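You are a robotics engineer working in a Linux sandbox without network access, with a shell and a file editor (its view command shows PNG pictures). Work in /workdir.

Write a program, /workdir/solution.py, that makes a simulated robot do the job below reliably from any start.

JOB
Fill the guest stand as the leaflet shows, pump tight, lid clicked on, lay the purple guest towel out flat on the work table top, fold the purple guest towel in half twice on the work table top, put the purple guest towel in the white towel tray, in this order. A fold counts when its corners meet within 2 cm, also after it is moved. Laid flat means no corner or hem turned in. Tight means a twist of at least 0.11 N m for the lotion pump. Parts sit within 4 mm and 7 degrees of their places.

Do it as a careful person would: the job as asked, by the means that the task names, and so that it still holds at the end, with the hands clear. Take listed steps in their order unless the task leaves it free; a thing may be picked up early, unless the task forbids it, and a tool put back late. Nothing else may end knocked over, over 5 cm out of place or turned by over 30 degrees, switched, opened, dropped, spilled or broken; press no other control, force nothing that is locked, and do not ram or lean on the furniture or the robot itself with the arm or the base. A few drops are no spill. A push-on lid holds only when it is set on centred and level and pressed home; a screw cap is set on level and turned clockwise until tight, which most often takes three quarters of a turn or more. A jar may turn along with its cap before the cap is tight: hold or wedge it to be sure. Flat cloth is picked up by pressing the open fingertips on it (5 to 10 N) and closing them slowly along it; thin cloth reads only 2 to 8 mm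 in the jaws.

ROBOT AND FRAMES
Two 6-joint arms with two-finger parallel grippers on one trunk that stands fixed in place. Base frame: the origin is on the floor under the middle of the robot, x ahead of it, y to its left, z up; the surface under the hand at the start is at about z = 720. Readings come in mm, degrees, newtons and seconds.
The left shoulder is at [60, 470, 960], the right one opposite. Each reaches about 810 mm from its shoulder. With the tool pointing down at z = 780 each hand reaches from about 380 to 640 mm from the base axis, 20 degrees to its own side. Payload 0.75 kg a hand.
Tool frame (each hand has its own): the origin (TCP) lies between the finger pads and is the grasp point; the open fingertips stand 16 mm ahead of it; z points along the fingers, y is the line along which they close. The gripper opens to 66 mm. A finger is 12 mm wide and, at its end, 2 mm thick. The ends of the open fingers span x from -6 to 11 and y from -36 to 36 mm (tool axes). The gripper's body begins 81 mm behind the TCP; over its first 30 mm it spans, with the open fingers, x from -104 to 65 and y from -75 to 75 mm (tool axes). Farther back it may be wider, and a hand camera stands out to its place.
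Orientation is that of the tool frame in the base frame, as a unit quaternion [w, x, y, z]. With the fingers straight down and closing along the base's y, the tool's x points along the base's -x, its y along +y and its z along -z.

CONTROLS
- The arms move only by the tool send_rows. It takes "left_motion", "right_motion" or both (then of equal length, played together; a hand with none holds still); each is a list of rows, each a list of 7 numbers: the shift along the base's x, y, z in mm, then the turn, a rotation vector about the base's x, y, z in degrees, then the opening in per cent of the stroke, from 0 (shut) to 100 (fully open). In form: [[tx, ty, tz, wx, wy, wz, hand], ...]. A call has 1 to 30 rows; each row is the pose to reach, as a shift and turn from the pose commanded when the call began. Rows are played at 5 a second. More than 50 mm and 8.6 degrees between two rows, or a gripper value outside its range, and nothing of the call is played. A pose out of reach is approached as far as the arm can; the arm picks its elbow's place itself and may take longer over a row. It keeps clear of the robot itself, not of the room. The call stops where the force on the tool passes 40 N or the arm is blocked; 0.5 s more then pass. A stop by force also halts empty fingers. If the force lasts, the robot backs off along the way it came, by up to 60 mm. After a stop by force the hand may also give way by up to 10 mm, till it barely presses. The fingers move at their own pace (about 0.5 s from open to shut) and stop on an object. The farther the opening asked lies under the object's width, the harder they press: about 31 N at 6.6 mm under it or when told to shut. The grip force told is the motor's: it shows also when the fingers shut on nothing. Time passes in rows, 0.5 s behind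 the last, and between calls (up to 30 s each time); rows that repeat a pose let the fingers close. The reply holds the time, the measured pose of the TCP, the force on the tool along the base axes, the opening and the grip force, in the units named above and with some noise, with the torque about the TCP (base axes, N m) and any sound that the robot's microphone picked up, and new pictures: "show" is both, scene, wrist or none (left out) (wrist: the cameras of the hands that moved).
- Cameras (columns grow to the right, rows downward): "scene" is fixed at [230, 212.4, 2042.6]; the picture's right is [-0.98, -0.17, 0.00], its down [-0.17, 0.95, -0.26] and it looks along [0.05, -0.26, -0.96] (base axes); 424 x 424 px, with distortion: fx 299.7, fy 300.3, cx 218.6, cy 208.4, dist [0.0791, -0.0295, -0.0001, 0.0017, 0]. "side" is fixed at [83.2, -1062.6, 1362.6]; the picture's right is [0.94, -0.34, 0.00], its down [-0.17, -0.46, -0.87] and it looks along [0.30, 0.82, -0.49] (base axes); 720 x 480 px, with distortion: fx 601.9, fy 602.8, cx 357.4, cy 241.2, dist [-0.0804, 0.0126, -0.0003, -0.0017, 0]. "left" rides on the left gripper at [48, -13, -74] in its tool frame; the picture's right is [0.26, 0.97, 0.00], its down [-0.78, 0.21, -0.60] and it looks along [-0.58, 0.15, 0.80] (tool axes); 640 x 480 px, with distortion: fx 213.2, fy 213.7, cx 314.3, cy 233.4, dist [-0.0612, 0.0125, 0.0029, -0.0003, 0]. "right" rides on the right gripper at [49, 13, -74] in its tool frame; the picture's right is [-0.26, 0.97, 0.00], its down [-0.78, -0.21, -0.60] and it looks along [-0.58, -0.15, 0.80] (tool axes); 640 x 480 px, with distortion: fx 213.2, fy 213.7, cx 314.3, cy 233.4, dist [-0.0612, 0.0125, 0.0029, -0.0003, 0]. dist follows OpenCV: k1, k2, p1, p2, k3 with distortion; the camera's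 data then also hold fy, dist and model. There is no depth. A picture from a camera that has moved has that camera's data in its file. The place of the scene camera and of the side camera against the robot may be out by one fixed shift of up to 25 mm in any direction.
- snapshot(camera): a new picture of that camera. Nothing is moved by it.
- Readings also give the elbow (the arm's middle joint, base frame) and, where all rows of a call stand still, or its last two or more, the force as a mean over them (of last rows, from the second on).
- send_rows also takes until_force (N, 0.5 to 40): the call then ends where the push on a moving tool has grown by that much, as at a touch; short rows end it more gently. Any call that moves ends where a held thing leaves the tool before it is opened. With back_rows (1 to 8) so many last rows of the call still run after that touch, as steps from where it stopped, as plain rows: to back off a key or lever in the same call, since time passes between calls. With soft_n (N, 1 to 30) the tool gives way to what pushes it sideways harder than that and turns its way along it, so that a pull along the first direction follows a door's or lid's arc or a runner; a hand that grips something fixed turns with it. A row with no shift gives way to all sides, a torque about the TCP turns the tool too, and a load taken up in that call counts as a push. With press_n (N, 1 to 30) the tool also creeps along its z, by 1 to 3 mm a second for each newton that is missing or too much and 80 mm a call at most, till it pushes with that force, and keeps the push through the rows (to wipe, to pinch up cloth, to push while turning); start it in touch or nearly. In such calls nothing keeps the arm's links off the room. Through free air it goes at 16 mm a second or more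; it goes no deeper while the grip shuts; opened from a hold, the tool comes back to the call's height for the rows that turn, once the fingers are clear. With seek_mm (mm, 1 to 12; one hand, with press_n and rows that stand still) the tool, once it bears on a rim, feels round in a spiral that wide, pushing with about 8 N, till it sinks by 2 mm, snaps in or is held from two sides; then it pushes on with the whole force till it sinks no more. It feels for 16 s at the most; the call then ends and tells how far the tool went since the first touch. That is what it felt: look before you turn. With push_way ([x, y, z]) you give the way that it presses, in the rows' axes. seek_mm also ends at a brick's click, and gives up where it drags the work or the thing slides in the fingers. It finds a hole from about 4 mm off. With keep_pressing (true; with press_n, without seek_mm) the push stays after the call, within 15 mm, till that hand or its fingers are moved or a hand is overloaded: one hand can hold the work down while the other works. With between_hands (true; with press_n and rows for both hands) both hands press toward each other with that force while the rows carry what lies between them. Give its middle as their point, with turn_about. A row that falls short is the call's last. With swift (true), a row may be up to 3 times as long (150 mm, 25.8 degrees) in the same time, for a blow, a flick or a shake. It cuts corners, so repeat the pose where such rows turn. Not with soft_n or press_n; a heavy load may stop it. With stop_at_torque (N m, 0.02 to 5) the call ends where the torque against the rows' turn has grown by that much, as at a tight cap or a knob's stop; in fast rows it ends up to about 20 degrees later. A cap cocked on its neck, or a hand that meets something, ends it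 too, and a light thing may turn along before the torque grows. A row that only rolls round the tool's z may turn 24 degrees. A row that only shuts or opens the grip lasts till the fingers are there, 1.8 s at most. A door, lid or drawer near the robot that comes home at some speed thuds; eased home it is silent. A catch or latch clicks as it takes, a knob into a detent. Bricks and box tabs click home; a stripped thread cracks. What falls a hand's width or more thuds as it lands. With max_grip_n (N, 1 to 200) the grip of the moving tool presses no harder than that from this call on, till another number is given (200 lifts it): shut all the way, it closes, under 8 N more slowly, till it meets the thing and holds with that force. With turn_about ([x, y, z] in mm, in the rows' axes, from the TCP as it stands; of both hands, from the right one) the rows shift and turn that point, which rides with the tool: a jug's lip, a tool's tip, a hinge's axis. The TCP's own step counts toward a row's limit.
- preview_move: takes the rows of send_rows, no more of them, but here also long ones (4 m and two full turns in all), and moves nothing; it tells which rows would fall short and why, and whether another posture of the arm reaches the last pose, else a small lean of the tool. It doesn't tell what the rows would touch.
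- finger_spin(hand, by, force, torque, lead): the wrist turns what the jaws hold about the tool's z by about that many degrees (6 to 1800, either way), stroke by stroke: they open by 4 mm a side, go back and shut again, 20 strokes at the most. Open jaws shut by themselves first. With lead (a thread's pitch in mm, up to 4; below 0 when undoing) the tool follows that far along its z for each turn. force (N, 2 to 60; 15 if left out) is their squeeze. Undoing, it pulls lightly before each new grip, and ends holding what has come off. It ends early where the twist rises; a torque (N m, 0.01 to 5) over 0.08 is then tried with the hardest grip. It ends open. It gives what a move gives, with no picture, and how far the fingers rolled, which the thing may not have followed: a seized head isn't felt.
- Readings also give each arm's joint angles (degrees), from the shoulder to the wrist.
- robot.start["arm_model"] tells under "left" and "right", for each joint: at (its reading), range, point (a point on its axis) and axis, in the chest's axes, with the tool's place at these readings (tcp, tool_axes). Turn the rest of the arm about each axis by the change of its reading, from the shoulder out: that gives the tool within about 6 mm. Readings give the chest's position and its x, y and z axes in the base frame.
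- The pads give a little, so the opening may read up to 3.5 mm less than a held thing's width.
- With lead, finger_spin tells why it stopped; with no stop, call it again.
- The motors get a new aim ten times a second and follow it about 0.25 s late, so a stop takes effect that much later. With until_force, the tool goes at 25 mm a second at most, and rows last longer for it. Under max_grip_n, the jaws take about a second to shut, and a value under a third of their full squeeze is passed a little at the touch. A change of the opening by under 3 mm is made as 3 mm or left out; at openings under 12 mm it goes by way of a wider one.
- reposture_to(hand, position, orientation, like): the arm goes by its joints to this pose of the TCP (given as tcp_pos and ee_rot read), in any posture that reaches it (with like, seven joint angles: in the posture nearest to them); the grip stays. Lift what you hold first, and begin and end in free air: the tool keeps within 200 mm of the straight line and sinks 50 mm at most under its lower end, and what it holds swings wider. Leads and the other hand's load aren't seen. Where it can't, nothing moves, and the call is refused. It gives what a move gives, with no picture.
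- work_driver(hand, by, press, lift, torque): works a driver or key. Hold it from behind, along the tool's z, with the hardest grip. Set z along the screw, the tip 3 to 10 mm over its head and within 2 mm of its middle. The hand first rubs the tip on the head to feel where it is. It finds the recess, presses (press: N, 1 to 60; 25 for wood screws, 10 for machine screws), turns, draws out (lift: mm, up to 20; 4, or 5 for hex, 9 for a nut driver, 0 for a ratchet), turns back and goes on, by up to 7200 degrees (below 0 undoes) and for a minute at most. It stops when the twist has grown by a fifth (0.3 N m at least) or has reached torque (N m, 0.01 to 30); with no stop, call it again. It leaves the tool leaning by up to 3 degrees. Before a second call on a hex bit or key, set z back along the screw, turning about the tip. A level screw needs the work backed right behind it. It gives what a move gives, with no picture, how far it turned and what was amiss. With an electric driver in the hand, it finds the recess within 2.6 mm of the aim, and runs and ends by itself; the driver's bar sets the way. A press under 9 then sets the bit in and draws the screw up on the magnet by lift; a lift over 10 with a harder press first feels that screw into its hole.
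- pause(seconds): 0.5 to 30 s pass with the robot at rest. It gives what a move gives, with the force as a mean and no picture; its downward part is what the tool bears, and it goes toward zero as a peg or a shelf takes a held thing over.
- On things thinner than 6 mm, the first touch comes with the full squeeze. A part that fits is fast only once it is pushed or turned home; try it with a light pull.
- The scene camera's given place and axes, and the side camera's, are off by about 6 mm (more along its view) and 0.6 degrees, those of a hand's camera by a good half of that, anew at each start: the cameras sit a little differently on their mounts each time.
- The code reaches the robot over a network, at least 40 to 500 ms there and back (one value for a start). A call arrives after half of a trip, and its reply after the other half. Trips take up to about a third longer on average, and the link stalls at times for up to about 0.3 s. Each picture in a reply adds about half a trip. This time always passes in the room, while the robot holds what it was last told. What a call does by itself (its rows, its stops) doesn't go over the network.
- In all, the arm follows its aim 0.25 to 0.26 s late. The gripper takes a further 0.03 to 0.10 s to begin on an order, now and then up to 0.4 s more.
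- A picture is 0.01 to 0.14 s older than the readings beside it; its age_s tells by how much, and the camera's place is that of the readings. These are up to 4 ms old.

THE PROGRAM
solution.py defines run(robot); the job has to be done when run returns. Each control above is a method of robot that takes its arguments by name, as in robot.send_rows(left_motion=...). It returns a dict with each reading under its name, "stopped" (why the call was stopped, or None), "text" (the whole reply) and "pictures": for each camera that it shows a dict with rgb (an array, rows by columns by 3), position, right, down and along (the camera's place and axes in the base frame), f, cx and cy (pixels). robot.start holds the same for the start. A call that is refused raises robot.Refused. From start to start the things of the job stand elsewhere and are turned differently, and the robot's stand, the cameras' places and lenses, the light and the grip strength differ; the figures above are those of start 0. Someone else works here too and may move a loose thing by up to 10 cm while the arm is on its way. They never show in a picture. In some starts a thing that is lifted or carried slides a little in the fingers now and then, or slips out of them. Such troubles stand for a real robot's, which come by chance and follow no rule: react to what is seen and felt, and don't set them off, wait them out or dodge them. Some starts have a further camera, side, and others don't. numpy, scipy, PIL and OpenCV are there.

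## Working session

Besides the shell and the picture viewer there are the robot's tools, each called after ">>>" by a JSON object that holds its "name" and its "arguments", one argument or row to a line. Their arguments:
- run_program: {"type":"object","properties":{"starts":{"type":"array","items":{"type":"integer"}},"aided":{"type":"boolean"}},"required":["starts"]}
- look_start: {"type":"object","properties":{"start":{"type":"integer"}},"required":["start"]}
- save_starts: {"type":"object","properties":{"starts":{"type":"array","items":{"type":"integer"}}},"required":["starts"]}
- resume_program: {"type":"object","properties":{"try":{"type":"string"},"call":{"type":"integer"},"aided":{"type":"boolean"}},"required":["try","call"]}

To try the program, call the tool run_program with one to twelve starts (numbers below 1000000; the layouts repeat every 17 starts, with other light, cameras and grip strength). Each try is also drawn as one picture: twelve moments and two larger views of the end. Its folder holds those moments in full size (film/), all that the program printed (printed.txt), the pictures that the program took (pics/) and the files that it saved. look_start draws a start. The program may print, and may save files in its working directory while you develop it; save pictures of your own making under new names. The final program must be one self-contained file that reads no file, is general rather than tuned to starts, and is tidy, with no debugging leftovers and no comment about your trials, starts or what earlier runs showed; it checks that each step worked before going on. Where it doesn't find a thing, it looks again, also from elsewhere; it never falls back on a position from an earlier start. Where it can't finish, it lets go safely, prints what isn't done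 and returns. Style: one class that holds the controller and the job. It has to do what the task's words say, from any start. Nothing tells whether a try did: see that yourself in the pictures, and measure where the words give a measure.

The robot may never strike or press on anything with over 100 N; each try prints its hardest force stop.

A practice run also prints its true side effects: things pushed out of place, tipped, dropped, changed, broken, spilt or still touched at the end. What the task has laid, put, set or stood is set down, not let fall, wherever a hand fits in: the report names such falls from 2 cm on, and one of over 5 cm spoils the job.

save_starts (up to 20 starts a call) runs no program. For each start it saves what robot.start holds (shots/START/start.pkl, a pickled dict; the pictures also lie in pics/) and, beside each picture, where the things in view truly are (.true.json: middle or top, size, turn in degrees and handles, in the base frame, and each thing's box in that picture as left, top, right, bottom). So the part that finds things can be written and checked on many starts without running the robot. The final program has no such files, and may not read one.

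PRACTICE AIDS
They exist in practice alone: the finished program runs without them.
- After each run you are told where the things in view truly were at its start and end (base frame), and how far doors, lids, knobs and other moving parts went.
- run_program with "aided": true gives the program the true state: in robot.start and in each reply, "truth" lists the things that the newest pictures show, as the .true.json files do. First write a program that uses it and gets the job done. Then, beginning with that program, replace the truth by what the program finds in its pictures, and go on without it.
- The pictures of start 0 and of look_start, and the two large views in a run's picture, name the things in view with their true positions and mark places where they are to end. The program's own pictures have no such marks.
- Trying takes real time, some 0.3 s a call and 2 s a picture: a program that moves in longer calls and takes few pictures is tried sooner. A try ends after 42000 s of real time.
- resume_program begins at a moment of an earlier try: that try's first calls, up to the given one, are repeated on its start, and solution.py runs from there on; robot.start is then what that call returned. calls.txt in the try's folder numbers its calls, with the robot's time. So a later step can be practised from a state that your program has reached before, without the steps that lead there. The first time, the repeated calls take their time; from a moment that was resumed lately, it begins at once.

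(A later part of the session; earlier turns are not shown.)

```bash
cd /workdir/dev; cat job_towel.py
```

```text
    # ------------------------------------------------------------ seeing and taking cloth

    def stand_by(self, hand):
        goal = tool_at([330, 360 * SIDE[hand], TABLE + 260], tool_axes())
        if np.linalg.norm(offset(goal, self.pose(hand))) > 20:
            self.travel(hand, goal, STROKE)

    def free_band(self, depth=SHORT):
        """Where the towel's near edge belongs, and the right and left ends of the free table behind it."""
        near = max(PEDESTAL[0] + 74, self.top_of('blue tray')[:, 0].min() - 10)
        tops = [np.r_[self.top_of('blue tray', 8), self.top_of('stand', 8)], self.top_of('white tray', 8)]
        right, left = (top[(top[:, 0] > near - 15) & (top[:, 0] < near + depth + 35), 1] for top in tops)
        return near, right.max(initial=-400), left.min(initial=400)

    def towel_place(self):
        """The middle of the towel's near edge when it lies flat between the trays, with room for a finger on its left."""
        near, right, left = self.free_band()
        spare = left - right - LONG
        return np.array([near, right + LONG / 2 + np.clip(spare - 48, min(18, spare / 2), 45)])

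    def see_towel(self, hand, point, level=TABLE + 3):
        """The towel's outline and corners, from as many views as it takes to see all of it."""
        self.stand_by(OTHER[hand])
        views, spot = [], np.array(point[:2])
        for heading in (0, 0, 25, -25, 50):
            views.append(self.look_down(hand, np.clip(spot, [270, -400], [600, 400]), 350, heading * -SIDE[hand]))
            outline, unsure = towel_outline(views, level)
            if len(outline) > 100 and not unsure.any():
                break
            if len(outline) > 100:
                spot = outline[np.argmax(sum(np.roll(unsure, k) * (40 - abs(k)) for k in range(-39, 40)))] - [10, 0]
            else:
                spot = point[:2] + turn([0, 0, 100 * len(views)])[:2, 0] * 130
        if len(outline) < 100:
            raise Trouble('the towel was not found')
        show_corners(outline, corners_of(outline, unsure)); peek(self, self.robot, 'seen')
        return outline, corners_of(outline, unsure)

    def see_corner(self, hand, point, within):
        """The corner that the hand's camera shows nearest to point, or None."""
        corners = [c for c in corners_of(*towel_outline([self.look(hand)])) if np.linalg.norm(c.point - point) < within]
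        return min(corners, key=lambda c: np.linalg.norm(c.point - point), default=None)

    def see_edge(self, point, outward, level):
        """From above it, the towel's edge near point that faces outward: its middle and which way it faces."""
        for height, ahead in ((150, 0), (190, 40), (190, -40)):
            spot = np.r_[point + ahead * outward, TABLE + height]
            self.travel('left', self.aloft('left', spot, angle_of(outward) - 90), STROKE, show=True)
            seen = towel_outline([self.look('left')], level)
            edge = edge_of(*seen, point, outward, 40)
            if edge:
                return middle_of(*seen, *edge), edge[1]
        raise Trouble("the towel's edge was not found")

    def cloth_grasp(self, hand, point, heading, leeway, opening=40, points=(), room=5):
        """The pose with both fingertips down on point that closes about across heading; None if there is none."""
        bearing, options = self.bearing(hand, point), []
        points = np.concatenate([self.obstacles(), self.top_of('blue tray', 8.0), np.reshape(points, (-1, 3))])
        points[points[:, 0] <= PEDESTAL[0]] += [12, 0, 12]
        if point[0] < self.free_band()[0] - 35:
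            return None
        for way in heading + np.arange(-180, 180, 15):
            off, outward = abs(wrap(way - heading, 180)), abs(wrap(way - bearing))
            cost = off / leeway + outward / 90 + 1.5 * (abs(wrap(way - heading)) > 90)
            options += [(cost + abs(lean) / 15, way, lean) for lean in range(-24, 41, 4) if off <= 3 * leeway and outward < 150]
        for _, way, lean in sorted(options):
            pose = tool_at(np.r_[point[:2], TABLE + 3], tool_axes(way, lean))
            if self.reach(hand, apply(pose, [0, 0, -200])) < 610 and room_between(hand_boxes(hand, opening), lifted(pose, 5), points) > room \
                    and all(self.room_in_joints(hand, lifted(pose, up)) > 3 for up in (-10, 70)):
                return pose
        return None

    def corner_grasp(self, hand, corner, toward, points=()):
        """A grasp for a corner: on the hem that leads toward a point if it lies clean, else round its tip, else farther along."""
        along, across = sorted(corner.edges, key=lambda edge: edge @ (corner.point - toward))
        across = unit(across - across @ along * along)
        options = [(inset * along + 12 * across, along, 10 + inset / 8) for inset in (INSET, 35, 60, 85)]
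        options.insert(1, (17 * corner.inward, corner.inward, 25))
        for shift, way, leeway in options[int(abs(corner.angle - 90) > 20 or corner.flaw > 7):]:
            grasp = self.cloth_grasp(hand, corner.point + shift, angle_of(way), leeway, points=points)
            if grasp is not None:
                return grasp
        return None

    def aloft(self, hand, point, heading):
        """The pose with the fingertips at point that leans away from the shoulder as little as its reach allows."""
        out = turn([0, 0, self.bearing(hand, point)])
        for lean in range(0, 90, 4):
            pose = tool_at(point, turn(-lean * out[:, 1]) @ tool_axes(heading))
            if self.room_in_joints(hand, pose) > 6:
                break
        return pose

    def reach(self, hand, point):
        return np.linalg.norm(point[..., :2] - self.arm[hand]['points'][0][:2], axis=-1)

    def tips(self, hand):
        return apply(self.pose(hand), TIP)

    def span(self):
        return np.linalg.norm(self.tips('left') - self.tips('right'))

    def pinch(self, hand, grasp, opening, force, rise=12.0):
        """Press the open fingertips on the cloth, close them along it and lift; gives the thickness held."""
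        self.move(hand, self.way_round(hand, self.pose(hand), lifted(grasp, rise + 35)) + [lifted(grasp, rise + 2)], opening, speed=80)
        self.settle(hand, lifted(grasp, rise), 3.0, 2)
        aim = self.pressing(hand, grasp[:3, 3] + [0, 0, 2], force)
        self.move(hand, frame(aim, grasp[:3, :3]), speed=20, touch=True, show=True)
        say('  pressed', hand, round(heading_of(grasp)), round(np.degrees(np.arccos(-grasp[2, 2]))), self.tips(hand) - apply(grasp, TIP), self.reply[hand + '_force'])
        self.grip({hand: 0}, int(opening / 4.4))
        self.move(hand, lifted(self.pose(hand), 20), speed=40, show=True)
        say('  closed', self.gap(hand))
        return self.gap(hand)

    def take_corner(self, hand, corner, toward):
        """Pinch up a corner, by sight; gives how far from it the grasp lies."""
        for force in (10, 13, 16):
            other = hand_points(OTHER[hand], self.pose(OTHER[hand]))
            grasp = self.corner_grasp(hand, corner, toward, other)
            if grasp is None:
                break
            self.travel(hand, lifted(grasp, 75), STROKE, show=True)
            corner = self.see_corner(hand, corner.point, 45)
            grasp = corner and self.corner_grasp(hand, corner, toward, other)
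            if grasp is None:
                break
            if self.pinch(hand, grasp, 40, force) > THIN:
                return np.linalg.norm(apply(grasp, TIP)[:2] - corner.point)
        raise Trouble('a corner of the towel could not be taken')

    def lead(self, stops, headings, opening=None, **options):
        """Move fingertips through stops (x, y, height over the table); unless they are to open, they must keep the cloth."""
        for first in (0, -1):
            paths = {hand: [self.aloft(hand, np.add(stop, [0, 0, TABLE]), headings[hand]) for stop in stops[hand][first:]] for hand in stops}
            stopped = self.glide(paths, opening and dict.fromkeys(stops, opening), **{'speed': 80, **options})
            if not opening and min(map(self.gap, stops)) < THIN:
                raise Slipped('the towel slipped')
            if not stopped:
                return
        raise Trouble(f'an arm was stopped: {stopped}')

    def release(self, points, headings, way, opening, sweep=((33, 8),)):
        """Open the fingers at points while they go on this way, so that they drag nothing back.

        The sweep (ahead, up) then strokes the hem out."""
        def stops(*steps):
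            return {hand: [point + np.r_[ahead * way, rise] for ahead, rise in steps] for hand, point in points.items()}

        self.lead(stops((opening / 2 - 4, 0)), headings, opening, speed=20)
        self.lead(stops(*sweep, (sweep[-1][0], 80)), headings, opening, speed=50, show=True)

    def put_down(self):
        """Lower whatever cloth the hands hold onto the table, and let go of it."""
        shut, near = [hand for hand in HANDS if self.opening[hand] == 0], self.towel_place()
        high = {hand: np.r_[np.clip(self.tips(hand)[:2] - near, [50, -140], [120, 140]) + near, TABLE + 30]
                for hand in shut if self.gap(hand) > THIN and self.tips(hand)[2] > TABLE + 50}
        if high:
            self.glide({hand: self.aloft(hand, high[hand], self.heading(hand)) for hand in high}, speed=60)
        for hand in shut:
            self.grip({hand: 45})
            self.move(hand, lifted(self.pose(hand), 80))

    # ------------------------------------------------------------ laying the towel out

    def hands_for(self, ends):
        """Which hand best takes which of two corners, and how far from them both the grasps lie; None if there is no way."""
        options = [(np.inf, None)]
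        for left, right in (pair for pair in (ends, ends[::-1]) if pair[0].point[1] > pair[1].point[1] - 40):
            first = self.corner_grasp('left', left, right.point)
            if first is not None:
                taken = np.concatenate([hand_points('left', lifted(first, up)) for up in (-60, 0, 40)]) - [0, 15, 0]
                second = self.corner_grasp('right', right, left.point, taken)
                if second is not None:
                    miss = np.linalg.norm(apply(first, TIP)[:2] - left.point) + np.linalg.norm(apply(second, TIP)[:2] - right.point)
                    options.append((miss + (right.point[1] - left.point[1]) / 100, {'left': left, 'right': right}))
        return min(options, key=lambda option: option[0])

    def take_pair(self, pair):
        """Pinch up a corner with each hand; gives how far from them both the grasps lie."""
        waiting = np.clip(pair['right'].point - [0, 70], [300, -400], [520, -250])
        self.travel('right', self.aloft('right', np.r_[waiting, TABLE + 230], 50))
        return sum(self.take_corner(hand, pair[hand], pair[OTHER[hand]].point) for hand in HANDS)

    def spread(self):
        """With the towel in both hands: lift it, pull it taut and draw it down onto the table, toward the robot.

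        Each hand faces along the hem about as it did when it took it, so that no corner is twisted. Gives the length
        of cloth between the hands."""
        def both(*stops):
            return {hand: [np.r_[near + [ahead, SIDE[hand] * width / 2], height] for ahead, width, height in stops] for hand in HANDS}

        near, span, headings, lifts = self.towel_place(), np.clip(self.span() - 50, 215, 280), {}, {}
        for hand in HANDS:
            away = abs(wrap(self.heading(hand) - angle_of(self.tips(OTHER[hand]) - self.tips(hand)))) > 100
            headings[hand], bearing = SIDE[hand] * (50 if away else -50), self.bearing(hand, self.tips(hand))
            halfway = (bearing + wrap(self.heading(hand) - bearing) + headings[hand]) / 2
            lifts[hand] = [lifted(self.pose(hand), 60), self.aloft(hand, self.tips(hand) + [0, SIDE[hand] * max(0, 130 - self.span() / 2), 130], halfway)]
        self.glide(lifts)
        self.lead(both((160, span, 340), (160, span + 10, 340)), headings, speed=100)
        for span in np.arange(span + 25, 385, 15):
            before = self.span()
            self.lead(both((160, span, 340)), headings, speed=40, touch=True)
            say('  span', round(span), round(self.span() - before, 1), self.gap('left'), self.gap('right'))
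            if self.span() - before < 9.8:
                break
        peek(self, self.robot, 'taut %s %.0f' % (list(headings.values()), self.span()))
        span = self.span() - 8
        hang, last = min(LONG - 25, SHORT * LONG / (span + 55)), min(span, LONG - 2 * INSET)
        headings = {hand: FACING[hand] if span > SHORT and headings[hand] * FACING[hand] > 0 else headings[hand] for hand in HANDS}
        self.lead(both((370, span, hang + 25)), headings)
        self.call('pause', seconds=1)
        self.lead(both((75, span, 50), (28, last, 12)), headings, show=True)
        self.release({hand: stops[0] for hand, stops in both((28, last, 12)).items()}, headings, np.array([-0.3, 0]), 30)
        return span

    def draw_out(self, corners):
        """Let the towel hang by the first corner that can be had, and draw it down across the table so that others show."""
        hand, corner = next(((hand, corner) for corner in corners for hand in HANDS[::-1]
                             if self.corner_grasp(hand, corner, corner.point) is not None), (None, None))
        if not hand:
            raise Trouble('no corner of the towel can be taken')
        near, side = self.towel_place(), SIDE[hand]
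        self.stand_by(OTHER[hand])
        self.take_corner(hand, corner, corner.point)
        self.move(hand, lifted(self.pose(hand), 100))
        stops = [np.r_[near + [ahead, side * across], height] for ahead, across, height in ((190, -130, 430), (90, 150, 12))]
        self.lead({hand: stops[:1]}, FACING, speed=100)
        self.call('pause', seconds=1.5)
        self.lead({hand: stops[1:]}, FACING)
        self.release({hand: stops[1]}, FACING, np.zeros(2), 36)

    def flatten(self):
        """Lay the towel out flat between the trays; gives its far corners.

        It takes a long hem to do so. Once that is found it is kept; after a short hem or a diagonal, one of the
        two corners is changed. The longer this takes, the more is left to chance."""
        def count(ends, points):
            return sum(any(np.linalg.norm(end.point - point) < 65 for point in points) for end in ends)

        def cost(ends):
            beyond, kept = np.linalg.norm(ends[0].point - ends[1].point) - LONG, count(ends, held)
            return sum(map(doubt_in, ends)) + max(beyond / 2, -beyond / 5) + keeping[kept] + \
                28 * (kept < 2 and not on_outline(outline, *ends)) + 25 * count(ends, missed) + chance.uniform(0, 8 * max(0, attempt - 4))

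        held, keeping, missed, chance = [], (0,), [], np.random.default_rng(0)
        for attempt in range(20):
            try:
                outline, corners = self.see_towel('right', self.towel_place() + [70, 0])
                far = self.far_corners(outline, corners)
                if far:
                    return far
                pair = self.best_pair([(cost(ends), ends) for ends in combinations(corners, 2)])
                if pair:
                    missed += [corner.point for corner in pair.values()]
                    length = self.take_pair(pair) + self.spread()
                    held, keeping = [self.tips(hand)[:2] for hand in HANDS], (0, 20, 0) if abs(length - LONG) < 38 else (30, 0, 30)
                    say('  length', length)
                else:
                    self.draw_out(sorted(corners, key=lambda corner: doubt_in(corner) + 25 * count([corner], missed)))
                    held = []
                missed = []
            except Trouble as trouble:
                print(trouble)
                self.put_down()
        raise Trouble('the towel would not lie flat')

    def best_pair(self, options):
        """Of (cost, two corners), the cheapest that can be taken, counting in how well; by hand, or None."""
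        least, best = np.inf, None
        for cost, ends in sorted(options, key=lambda option: option[0]):
            if cost + 8 < least and np.linalg.norm(ends[0].point - ends[1].point) > 170:
                miss, pair = self.hands_for(ends)
                if cost + miss / 4 < least:
                    least, best = cost + miss / 4, pair
        return best

    def far_corners(self, outline, corners):
        """The far corners, by hand, if the towel lies flat and crosswise with nothing turned in and can be taken there."""
        sides = rectangle_of(corners)
        if not sides or area_of(outline) < 0.96 * LONG * SHORT:
            return None
        far, lengths = sides
        say('  sides', lengths)
        if np.abs(lengths - [LONG, SHORT, LONG, SHORT]).max() > 20 or max(c.flaw for c in corners) > 8:
            return None
        for hand in HANDS:
            grasp = self.corner_grasp(hand, far[hand], far[OTHER[hand]].point)
            if grasp is None or np.linalg.norm(apply(grasp, TIP)[:2] - far[hand].point) > 25 or abs(wrap(heading_of(grasp) - FACING[hand])) > 30:
                return None
        return far

    # ------------------------------------------------------------ folding the towel and putting it away

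    def fold_lengthwise(self, far):
        """Bring the far corners onto the near ones, which makes a strip.

        The towel is first pulled taut. It folds like paper, so the hands keep square to its lower half."""
        def both(*stops):
            return {hand: [np.r_[middle + ahead * out + SIDE[hand] * span / 2 * left, height] for ahead, height in stops]
                    for hand in HANDS}, {hand: askew[hand] + angle_of(out) for hand in HANDS}

        self.take_pair(far)
        tips, span = [self.tips(hand)[:2] for hand in HANDS], self.span()
        left = unit(tips[0] - tips[1])
        out = np.array([left[1], -left[0]])
        askew = {hand: self.heading(hand) - angle_of(out) for hand in HANDS}
        middle = np.mean(tips, 0) - (SHORT - 28) * out
        middle += max(10.0, self.free_band()[0] + 12 + abs(left[0]) * LONG / 2 - middle[0]) * out
        self.lead(*both((SHORT - 28, 22), (SHORT - 75, 60), (SHORT - 105, 84)))
        self.lead(*both((SHORT - 125, 98)), speed=40, show=True)
        for stops in (((125, 96), (78, 70)), ((25, 18),)):
            ends = [self.see_near_corner(hand, middle + SIDE[hand] * LONG / 2 * left, out, SIDE[hand] * left) for hand in HANDS]
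            peek(self, self.robot, 'top %s' % np.round(ends).tolist())
            left = unit(ends[0] - ends[1])
            out, middle = np.array([left[1], -left[0]]), np.mean(ends, 0) - STAGGER * left
            points, headings = both(*stops)
            self.lead(points, headings, speed=60, show=True)
        peek(self, self.robot, 'down')
        self.release({hand: points[hand][-1] for hand in HANDS}, headings, -out, 32)

    def see_strip(self):
        """The middle of the towel's left end and which way that faces, if it lies folded once; else None."""
        outline = self.see_towel('right', self.towel_place() + [70, 0], TABLE + 9)[0]
        end, outward, size = box_of(outline, [0, 1])
        say('  strip', size, round(area_of(outline) / size.prod(), 2))
        if abs(size[0] - LONG - 5) > 22 or abs(size[1] - 2 * HALF_STRIP) > 14 or area_of(outline) < 0.85 * size.prod():
            return None
        return end, outward

    def see_near_corner(self, hand, point, out, aside):
        """Where the towel's near edge and its side meet, about at point; the corner itself may be curled."""
        seen = towel_outline([self.look(hand)])
        near = edge_of(*seen, point - 55 * aside, -out, 35)
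        side = near and edge_of(*seen, near[0] + 55 * (aside + out), aside, 30)
        if not side:
            raise Trouble("the towel's near corner was not seen")
        return (near[0] @ out) * out + (side[0] @ aside) * aside

    def end_grasp(self, end, outward, bite):
        """A grasp with one finger beyond the strip's end, as near to its middle as there is room, and its opening."""
        for beyond, aside, room in ((10, 0, 5), (6, 0, 1), (6, 15, 1), (6, -15, 1), (5, 0, -4), (5, 30, -4), (5, -30, -4)):
            point = end + (beyond - bite) / 2 * outward + aside * np.array([-outward[1], outward[0]])
            grasp = self.cloth_grasp('left', point, angle_of(outward) - 90, 1, bite + beyond, room=room)
            if grasp is not None:
                return grasp, bite + beyond
        raise Trouble("there is no room for a finger at the towel's end")

    def take_end(self, end, outward):
        """Pinch up both layers at the strip's end; gives the way along the strip and how the grasp lies off its middle."""
        for bite, force in ((BITE, 9), (BITE, 12), (BITE + 5, 14)):
            end, outward = self.see_edge(end, outward, TABLE + 6)
            grasp, opening = self.end_grasp(end, outward, bite)
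            if self.pinch('left', grasp, opening, force, 20) > 5:
                aside = apply(grasp, TIP)[:2] - end
                return -outward, aside - aside @ outward * outward
            self.move('left', lifted(grasp, 10), speed=40)
            self.grip({'left': 40}, 6)
            self.move('left', lifted(grasp, 60))
        raise Trouble('the folded towel could not be taken by its end')

    def fold_across(self, end, outward):
        """Bring the strip's left end onto its right end; gives the middle of the new fold and which way that faces.

        The strip is first drawn within easy reach. How high its end is lifted sets where it folds: a flap that
        is too short draws the lower half along, and is then lifted again, higher."""
        def along(*stops):
            return {'left': [np.r_[end + aside - back * way, height] for back, height in stops]}, {'left': angle_of(way) + 90}

        self.stand_by('right')
        way, aside = self.take_end(end, outward)
        say('NOTE aside', aside.round(), self.gap('left'))
        end = self.tips('left')[:2] - aside + (LONG - BITE) * way
        drag = max(0.0, min(-130, self.free_band(SHORT / 2)[2] - FOLDED - 35) - end[1])
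        end, height = end - drag * way, 122.0
        self.lead(*along((LONG - BITE - drag + 10, 60), (LONG - BITE - 5, 65), (245, height - 8), (175, height)), show=True)
        aside = aside + [SKEW, 0]
        for tries_left in range(4, -1, -1):
            end, way = self.see_end(end, way)
            height = self.tips('left')[2] - TABLE
            self.lead(*along((115, height - 35), (SPRING - 3, 26)), speed=60, show=True)
            end = end + (self.see_end(end, way)[0] - end) @ way * way
            short = (end - self.tips('left')[:2]) @ way - SPRING
            say('NOTE h', round(height), 'short', round(short)); peek(self, self.robot, 'down')
            if short < 4 or not tries_left:
                break
            height += 0.8 * short + 1
            self.lead(*along((115, height - 25), (175, height)), show=True)
        points, heading = along((SPRING + short, 26))
        self.release({'left': points['left'][0]}, heading, way, 42, ((19, 20), (45, 28)))
        self.call('pause', seconds=2)
        end, way = self.see_end(end, way, TABLE + 12)
        fold, outward = self.see_edge(end - FOLDED * way, -way, TABLE + 14)
        say('  folded', (end - fold) @ way); peek(self, self.robot, 'FOLDED')
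        if abs((end - fold) @ way - FOLDED) > 14:
            raise Trouble('the second fold came out crooked')
        return fold, outward

    def see_end(self, end, way, level=TABLE + 6):
        """The middle of the strip's right end and which way it faces, as the left hand sees it from where it is."""
        seen = towel_outline([self.look('left')], level)
        edge = edge_of(*seen, end, way, 45)
        if not edge:
            raise Trouble("the towel's end was not seen")
        return middle_of(*seen, *edge), edge[1]

    def fold_towel(self):
        """Lay the towel out and fold it twice; a strip from an earlier attempt is kept if it is still in shape."""
        strip = self.halved and self.see_strip()
        if not strip:
            far, self.halved = self.flatten(), True
            self.fold_lengthwise(far)
            strip = self.see_strip()
        if not strip:
            raise Trouble('the first fold came out crooked')
        self.fold = self.fold_across(*strip)

    def draw_into_tray(self, fold, outward):
        """Take the towel by its fold and draw it over the rim into the tray; hanging, its layers would part."""
        def along(*stops):
            return {'left': [np.r_[tray[:2, 3] + ahead * way, height] for ahead, height in stops
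                             if ahead > min(60, (fold - tray[:2, 3]) @ way)]}

        point = np.r_[fold - 10 * outward, TABLE + 5]
        point[2] += 3 if self.over('white tray', point, -28) else 30 * self.over('white tray', point, 25)
        if self.pinch('left', self.aloft('left', point, angle_of(outward) - 90), 46, 0, 35) < 5.5:
            raise Trouble('the folded towel could not be taken')
        self.look('left')
        tray = self.board('white tray')
        way = max((sign * tray[:2, k] for sign in (1, -1) for k in (0, 1)), key=lambda way: way @ (tray[:2, 3] - fold + 200 * outward))
        self.move('left', lifted(self.pose('left'), TABLE + 65 - self.tips('left')[2]))
        self.lead(along((-125, 70), (-30, 70), (50, 60), (74, 45), (64, 25)), {'left': angle_of(way) - 90}, speed=60, show=True)
        self.move('left', lifted(self.pose('left'), TABLE + 12 - self.tips('left')[2]), speed=20, touch=True)
        self.grip({'left': 46}, 10)
        self.move('left', lifted(self.pose('left'), 110), show=True)
        peek(self, self.robot, 'TRAY')

    def stow_towel(self):
        """Put the folded towel into the tray, and see that all of it lies there and is still folded."""
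        fold, outward = self.fold
        for _ in range(4):
            try:
                self.draw_into_tray(fold, outward)
            except Trouble as trouble:
                print(trouble)
                self.put_down()
            outward = turn([0, 0, self.heading('left')])[:2, 1]
            outline = self.see_towel('left', self.tips('left')[:2] - FOLDED / 2 * outward, TABLE + 16)[0]
            fold, outward, size = box_of(outline, outward)
            say('NOTE stowed', size, np.abs(apply(inverse(self.board('white tray')), np.c_[outline, 0 * outline[:, 0]])).max(0))
            if self.over('white tray', np.c_[outline, np.full(len(outline), TABLE)], -1).all():
                if np.abs(size - [FOLDED, 2 * HALF_STRIP]).max() > 22:
                    raise Trouble("the towel's layers have shifted")
                return
            fold, outward = self.see_edge(fold, outward, TABLE + 16)
        raise Trouble('the towel would not go into the tray')
```

```bash
cd /workdir/dev; cat cloth.py; cat hooks.py lg.py ed.py; cat e20.py e6.py; ls ../runs | tail -15; ls ../runs/052_start17 ../runs/052_start17/pics | head -30
```

```text
# ---------------------------------------------------------------- the towel

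LONG, SHORT = 355.0, 275.0
HALF_STRIP = 72.0                                         # half its width when folded once
FOLDED = 174.0                                            # its length when folded twice
THIN = 0.8                                                # the least that cloth reads in the jaws
INSET = 11.0                                              # a corner is held this far along its hem
BITE, SPRING = 44.0, 41.0                                 # how much of the strip's end is pinched up, and springs out when let go
STAGGER = 3.0                                             # the first fold's top layer is set off by this: it comes out of the second longer
SKEW = 4.0                                                # the second fold's flap springs back by this, away from the first fold
FACING = {'left': -90.0, 'right': 90.0}                   # headings of the hands when they hold an edge between them
CELL = 2.0
GRID = np.stack(np.meshgrid(np.arange(130, 850, CELL), np.arange(-560, 560, CELL), indexing='ij'), -1)


def purple(tint):
    """From 0 to 1: how much of each pixel is the towel's colour."""
    return np.clip(np.minimum((tint[..., 1] + tint[..., 0] - 0.1) / 0.6, (tint[..., 0] + 0.3) / 0.2), 0, 1)


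def towel_outline(views, level=TABLE + 3):
    """The towel's outline from above, counterclockwise in steps of CELL, and which of its points border on what no view shows."""
    cloth, weight = np.zeros((2, *GRID.shape[:2]))
    for view in views:
        points = np.dstack([GRID, np.full(GRID.shape[:2], level)])
        pixels = project(view.pic, view.cam, points)
        steep = unit(view.cam[:3, 3] - points)[..., 2] ** 12 * (sample(1 - view.hidden, pixels, cv2.BORDER_CONSTANT) > 0)
        cloth, weight = cloth + steep * sample(purple(view.tint), pixels), weight + steep
    seen = weight > 0.6 ** 12
    mask = cv2.morphologyEx((seen & (cloth > weight / 2)).astype(np.uint8), cv2.MORPH_CLOSE, np.ones((3, 3), np.uint8))
    contours = cv2.findContours(mask, cv2.RETR_EXTERNAL, cv2.CHAIN_APPROX_NONE)[0]
    if not contours:
        return np.zeros((0, 2)), np.zeros(0, bool)
    columns, rows = max(contours, key=cv2.contourArea)[:, 0].T
    points, unsure = GRID[rows, columns], cv2.dilate(1 - seen.astype(np.uint8), np.ones((5, 5), np.uint8))[rows, columns]
    points = sum(np.roll(points, k, 0) for k in (-1, 0, 1)) / 3
    along = np.r_[0, np.cumsum(np.linalg.norm(np.roll(points, -1, 0) - points, axis=1))]
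    even = [np.interp(np.arange(0, along[-1], CELL), along[:-1], v, period=along[-1]) for v in (*points.T, unsure)]
    return np.stack(even[:2], 1), even[2] > 0


def cross(a, b):
    return a[..., 0] * b[..., 1] - a[..., 1] * b[..., 0]


def area_of(outline):
    return cross(outline, np.roll(outline, -1, 0)).sum() / 2


def corners_of(outline, unsure):
    """The outline's corners, each with its place, its two edges' directions, its angle and how cleanly it is cut."""
    def ahead(steps):
        return np.roll(outline, -steps, 0) - outline

    angles = np.degrees(np.arctan2(cross(ahead(9), ahead(-9)), (ahead(9) * ahead(-9)).sum(1))) % 360
    corners = []
    for k in np.flatnonzero((angles < 130) & (angles <= np.min([np.roll(angles, s) for s in range(-10, 11)], axis=0))):
        sides = [outline[(k + sign * np.arange(3, 19)) % len(outline)] for sign in (1, -1)]
        if unsure[(k + np.arange(-8, 9)) % len(outline)].any():
            continue
        edges = unit([side[-5:].mean(0) - side[:5].mean(0) for side in sides])
        rough = max(np.abs(cross(side - side.mean(0), edge)).max() for side, edge in zip(sides, edges))
        angle = np.degrees(np.arctan2(cross(*edges), edges[0] @ edges[1])) % 360
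        blunt, point = 0.0, outline[k]
        if 40 < angle < 140:
            meeting = sides[0].mean(0) + edges[0] * cross(sides[1].mean(0) - sides[0].mean(0), edges[1]) / cross(*edges)
            blunt = np.linalg.norm(meeting - point)
            point = meeting if blunt < 6 else point
        if angle < 135:
            corners.append(SimpleNamespace(point=point, edges=edges, inward=unit(edges.sum(0)), angle=angle,
                                           flaw=rough + blunt, index=k))
    return corners


def doubt_in(corner):
    """How little a corner of the outline looks like one of the towel's own."""
    return corner.flaw + max((corner.angle - 100) / 3, (80 - corner.angle) / 12, 0)


def on_outline(outline, a, b):
    """Whether a hem between two corners can lie all along the outline."""
    return min((b.index - a.index) % len(outline), (a.index - b.index) % len(outline)) * CELL < LONG + 30


def edge_of(outline, unsure, point, outward, half):
    """The outline's edge that faces outward, within half to either side of point: where it passes point, and which way it faces."""
    axes = np.array([outward, [-outward[1], outward[0]]])
    out, along = ((outline - point) @ axes.T).T
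    facing = unit(np.roll(outline, -3, 0) - np.roll(outline, 3, 0)) @ axes[1] > 0.85
    chosen = facing & ~unsure & (np.abs(along) < half) & (np.abs(out) < 110)
    if chosen.sum() * CELL < 0.7 * half:
        return None
    slope, level = theilslopes(out[chosen], along[chosen], method='joint')[:2]
    return point + level * axes[0], unit(axes[0] - slope * axes[1])


def middle_of(outline, unsure, point, outward):
    """The middle of the folded towel's end at point, measured from its far side, the first fold, or else from its near side."""
    far = np.array([outward[1], -outward[0]]) * np.sign(outward[1])
    for way, half in ((far, HALF_STRIP), (-far, SHORT / 4)):
        side = edge_of(outline, unsure, point - 50 * outward + half * way, way, 35)
        if side:
            return point + ((side[0] - point) @ way - half) * way
    return point


def rectangle_of(corners):
    """If there are four corners: the far ones by hand, and the lengths of the sides from the far one round; else None."""
    if len(corners) != 4:
        return None
    points = np.array([corner.point for corner in corners])
    k = np.argmax(points[:, 0] + np.roll(points[:, 0], -1))
    return {'right': corners[k], 'left': corners[(k + 1) % 4]}, np.roll(np.linalg.norm(np.roll(points, -1, 0) - points, axis=1), -k)


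def box_of(outline, toward):
    """The least rectangle round an outline: the middle of its side that faces most that way, which way it faces, and
    the rectangle's size along and across that."""
    middle, size, angle = cv2.minAreaRect(outline.astype(np.float32))
    k = max(range(4), key=lambda k: turn([0, 0, angle + 90 * k])[:2, 0] @ toward)
    outward, size = turn([0, 0, angle + 90 * k])[:2, 0], np.roll(size, k)
    return middle + size[0] / 2 * outward, outward, size


# ================================================================ development only
import pickle, time, traceback
np.set_printoptions(suppress=True, linewidth=200, precision=1)
class Logged:
    def __init__(s, robot):
        s.robot, s.start, s.Refused, s.log, s.job, s.truth = robot, robot.start, robot.Refused, [], None, {}
        s.note(robot.start)
    def note(s, r):
        for t in r.get('truth') or []: s.truth[t['name']] = t
    def __getattr__(s, name):
        f = getattr(s.robot, name)
        def g(**k):
            r = f(**k); s.note(r)
            light = dict(r); light['pictures'] = {c: {a: b for a, b in p.items() if a != 'rgb'} for c, p in (r.get('pictures') or {}).items()}
            s.log.append({'name': name, 'args': k, 'reply': light}); return r
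        return g
def say(*a): print(*a, file=open('log.txt', 'a'))
def dev(robot, body):
    L = Logged(robot); views = []; L.marks, L.first, L.side = {}, 0, 'side' in robot.start['pictures']
    if SAVED:
        import base64; d, L.first, L.side, L.truth = pickle.loads(base64.b64decode(SAVED)); J = Job.__new__(Job); J.__dict__.update(d, robot=L)
    else: J = Job(L)
    look = J.look
    def spy(hand, *a, **k):
        v = look(hand, *a, **k); w = SimpleNamespace(cam=v.cam, pic={a: b for a, b in v.pic.items() if a != 'rgb'}, more=dict(boards={b: J.board(b) for b in BOARDS}, load=J.load, in_hand=J.in_hand, stands=dict(J.stands))); views.append((len(L.log), hand, w, J.pose(hand), J.gap(hand), dict(L.truth))); return v
    J.look = spy
    try: body(J, L)
    except Exception as e: print('CRASH', repr(e)); say(traceback.format_exc())
    pickle.dump(L.marks, open('marks.pkl', 'wb'))
    V = [dict(call=n, hand=h, cam=v.cam, pose=p, gap=g, truth=t, tag=getattr(v, 'tag', None), **v.more,
              pic={a: b for a, b in v.pic.items() if a != 'rgb'}) for n, h, v, p, g, t in views]
    pickle.dump(dict(start=robot.start, log=L.log, views=V, state=J.state, cov=J.cov, mount=J.mount, table=J.table, opening=J.opening,
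                     known=J.known), open('log.pkl', 'wb'))
NAMES = {'mug': 'tooth mug', 'flask': 'lotion flask', 'pot': 'cotton wool pot', 'dish': 'round soap dish', 'soap': 'round rose soap', 'pump': 'lotion pump', 'lid': 'wooden pot lid', 'brush': 'guest toothbrush', 'towel': 'purple guest towel', 'stand': 'guest stand'}
def rel(L, n):
    if NAMES[n] not in L.truth: return ''
    t, s = L.truth[NAMES[n]], L.truth['guest stand']; p = apply(inverse(board_pose([*s['centre'][:2], s['yaw'] + 90])), [*t['centre'][:2], t['foot_top_z'][0]])
    return 'TRUE %s %s tilt %s yaw %s' % (n, p.round(), t['tilt'], t['yaw'])
def extra(r): return [x[:150] for x in r['text'].split('\n') if not x.startswith(('left_', 'left joints', 'chest', 'right_', 'right joints', 'time', 'pictures', 'truth'))]
def tw(L):
    if 'purple guest towel' not in L.truth: return np.zeros((4, 3)), 0, 0
    t = L.truth['purple guest towel']; return np.array(t['own_corners']), t['lies_open'], t['top_z']
def peek(J, L, tag, cam='side'):
    L.snapshot(camera=cam if L.side else 'scene'); c, o, z = tw(L); d = lambda a, b: np.linalg.norm((c[a] - c[b])[:2]).round(); say(tag, *(['SPREAD', max(d(a, b) for a in range(4) for b in range(4))] if tag.isupper() else []), len(L.log), '(%d)' % mark(J, L), c.round().astype(int).tolist(), o, z, 'gap', J.gap('left'), J.gap('right'))
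def mark(J, L):
    d = {k: v for k, v in J.__dict__.items() if k not in ('robot', 'look')}; d['fresh'] = {}; d['reply'] = {k: v for k, v in J.reply.items() if k != 'pictures'}
    n = L.first + len(L.log); L.marks[n] = pickle.dumps((d, n, L.side, L.truth)); return n
def calib(J):
    v = J.look('right'); J.find_board(v, 'blue tray'); J.find_board(v, 'stand')
    J.look_down('right', J.board('blue tray')[:3, 3]); J.look_down('right', J.board('stand')[:3, 3], 220, 40)
    J.locate_board('left', 'white tray', [420, 280]); J.look_down('left', J.board('white tray')[:2, 3] + [-30, -130], 230, -50)
def show_corners(o, cs): say('outline', round(area_of(o) / LONG / SHORT, 2), [(c.point.round().astype(int).tolist(), round(c.angle), round(c.flaw)) for c in cs])
from lib import *
from dv import show,sheet,pickle,json,glob,Image,bundle,marks
def load(run):
    d=f'/workdir/runs/{run}'; L=pickle.load(open(d+'/log.pkl','rb'))
    F={c:sorted(glob.glob(f'{d}/pics/*_{c}.png'),key=lambda f:int(f.split('/')[-1].split('_')[0])) for c in('left','right','scene','side')}
    n={c:sum(1 for l in L['log'] if c in l['reply']['pictures']) for c in F}; F={c:F[c][len(F[c])-n[c]:] for c in F}
    for l in L['log']:
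        for c,p in l['reply']['pictures'].items(): p['rgb']=np.array(Image.open(F[c].pop(0)).convert('RGB'))
    for v in L['views']:
        ls=[l for l in L['log'][:v['call']] if v['hand'] in l['reply']['pictures']]
        v['pic']=(ls[-1]['reply'] if ls else L['start'])['pictures'][v['hand']]
    return L
def view_of(L,v):
    h=v['hand']; m=finger_mask(v['pic'],L['mount'][h],v['gap']); return SimpleNamespace(pic=v['pic'],cam=v['cam'],lab=lab_image(v['pic']['rgb']),hidden=m,covered=m,hand=h,tint=tint_of(v['pic']['rgb'],L['table'][h]))
def closeup(pic,cam,c,S,n=250,up=(0,0,1)):
    a=unit(c-cam[:3,3]); r=unit(np.cross(a,up)); dn=np.cross(a,r)
    g=np.linspace(-S,S,n); P=c+g[None,:,None]*r+g[:,None,None]*dn
    return cv2.remap(pic['rgb'],project(pic,cam,P).astype(np.float32),None,cv2.INTER_CUBIC)
def label(im,t): 
    im=np.ascontiguousarray(im); cv2.putText(im,str(t),(2,12),0,.45,(0,0,0),3); cv2.putText(im,str(t),(2,12),0,.45,(255,255,255)); return im
NAMES={'mug':'tooth mug','flask':'lotion flask','pot':'cotton wool pot','dish':'round soap dish','soap':'round rose soap','pump':'lotion pump','lid':'wooden pot lid','brush':'guest toothbrush','towel':'purple guest towel','stand':'guest stand','blue tray':'toiletries tray','white tray':'white towel tray'}
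def shot(s):
    r=SimpleNamespace(start=pickle.load(open(f'/workdir/shots/{s}/start.pkl','rb'))); T={}
    r.snapshot=lambda camera:r.start
    for f in glob.glob(f'/workdir/shots/{s}/**/*.true.json',recursive=True):
        j=json.load(open(f))
        for t in (j if isinstance(j,list) else j['things']): T[t['name']]=t
    return Job(r),T
def to_est(J,T,board='blue tray'):
    t=T[NAMES[board]]; return J.board(board)@inverse(board_pose([*t['centre'][:2],t['yaw']+90]))
import re
def sub(f,a,b,n=1):
    s=open(f).read(); assert s.count(a)>=1 and (n!=1 or s.count(a)==1),(s.count(a),a); open(f,'w').write(s.replace(a,b))
def method(f,name,new):
    """replace a def (method or function) by new text"""
    s=open(f).read(); m=re.search(r'^( *)def %s\(.*?(?=\n+\1(?:def |# ---|@)|\n\n\n|\Z)'%name,s,re.S|re.M); assert m,name
    t=s[:m.start()]+new.strip('\n')+s[m.end():]
    if not new.strip(): t=s[:m.start()].rstrip('\n')+s[m.end():]
    open(f,'w').write(t.rstrip('\n')+'\n')
def show(f,*names):
    s=open(f).read()
    for name in names: print(re.search(r'^( *)def %s\(.*?(?=\n+\1(?:def |# ---|@)|\n\n\n|\Z)'%name,s,re.S|re.M).group(0)+'\n')
if __name__=='__main__':
    import sys; show(sys.argv[1],*sys.argv[2:])
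def run(robot): dev(robot, lambda J, L: J.work())
def body(J, L):
    if not SAVED: calib(J)
    else: J.adrift = set(); J.halved = tw(L)[1] < 0.6
    J.attempt(J.fold_towel); J.stow_towel()
def run(robot): dev(robot, body)
051_start22
051_start23
051_start26
051_start27
051_start3
052_start17
052_start19
052_start21
052_start22
052_start23
052_start27
052_start29
052_start30
052_start32
052_start33
../runs/052_start17:
calls.txt
film
film.png
log.pkl
log.txt
marks.pkl
pics
printed.txt
solution.py

../runs/052_start17/pics:
000_left.json
000_left.png
000_right.json
000_right.png
000_scene.json
000_scene.png
000_side.json
000_side.png
001_right.json
001_right.png
002_right.json
002_right.png
003_right.json
003_right.png
005_right.json
005_right.png
006_right.json
006_right.png
```

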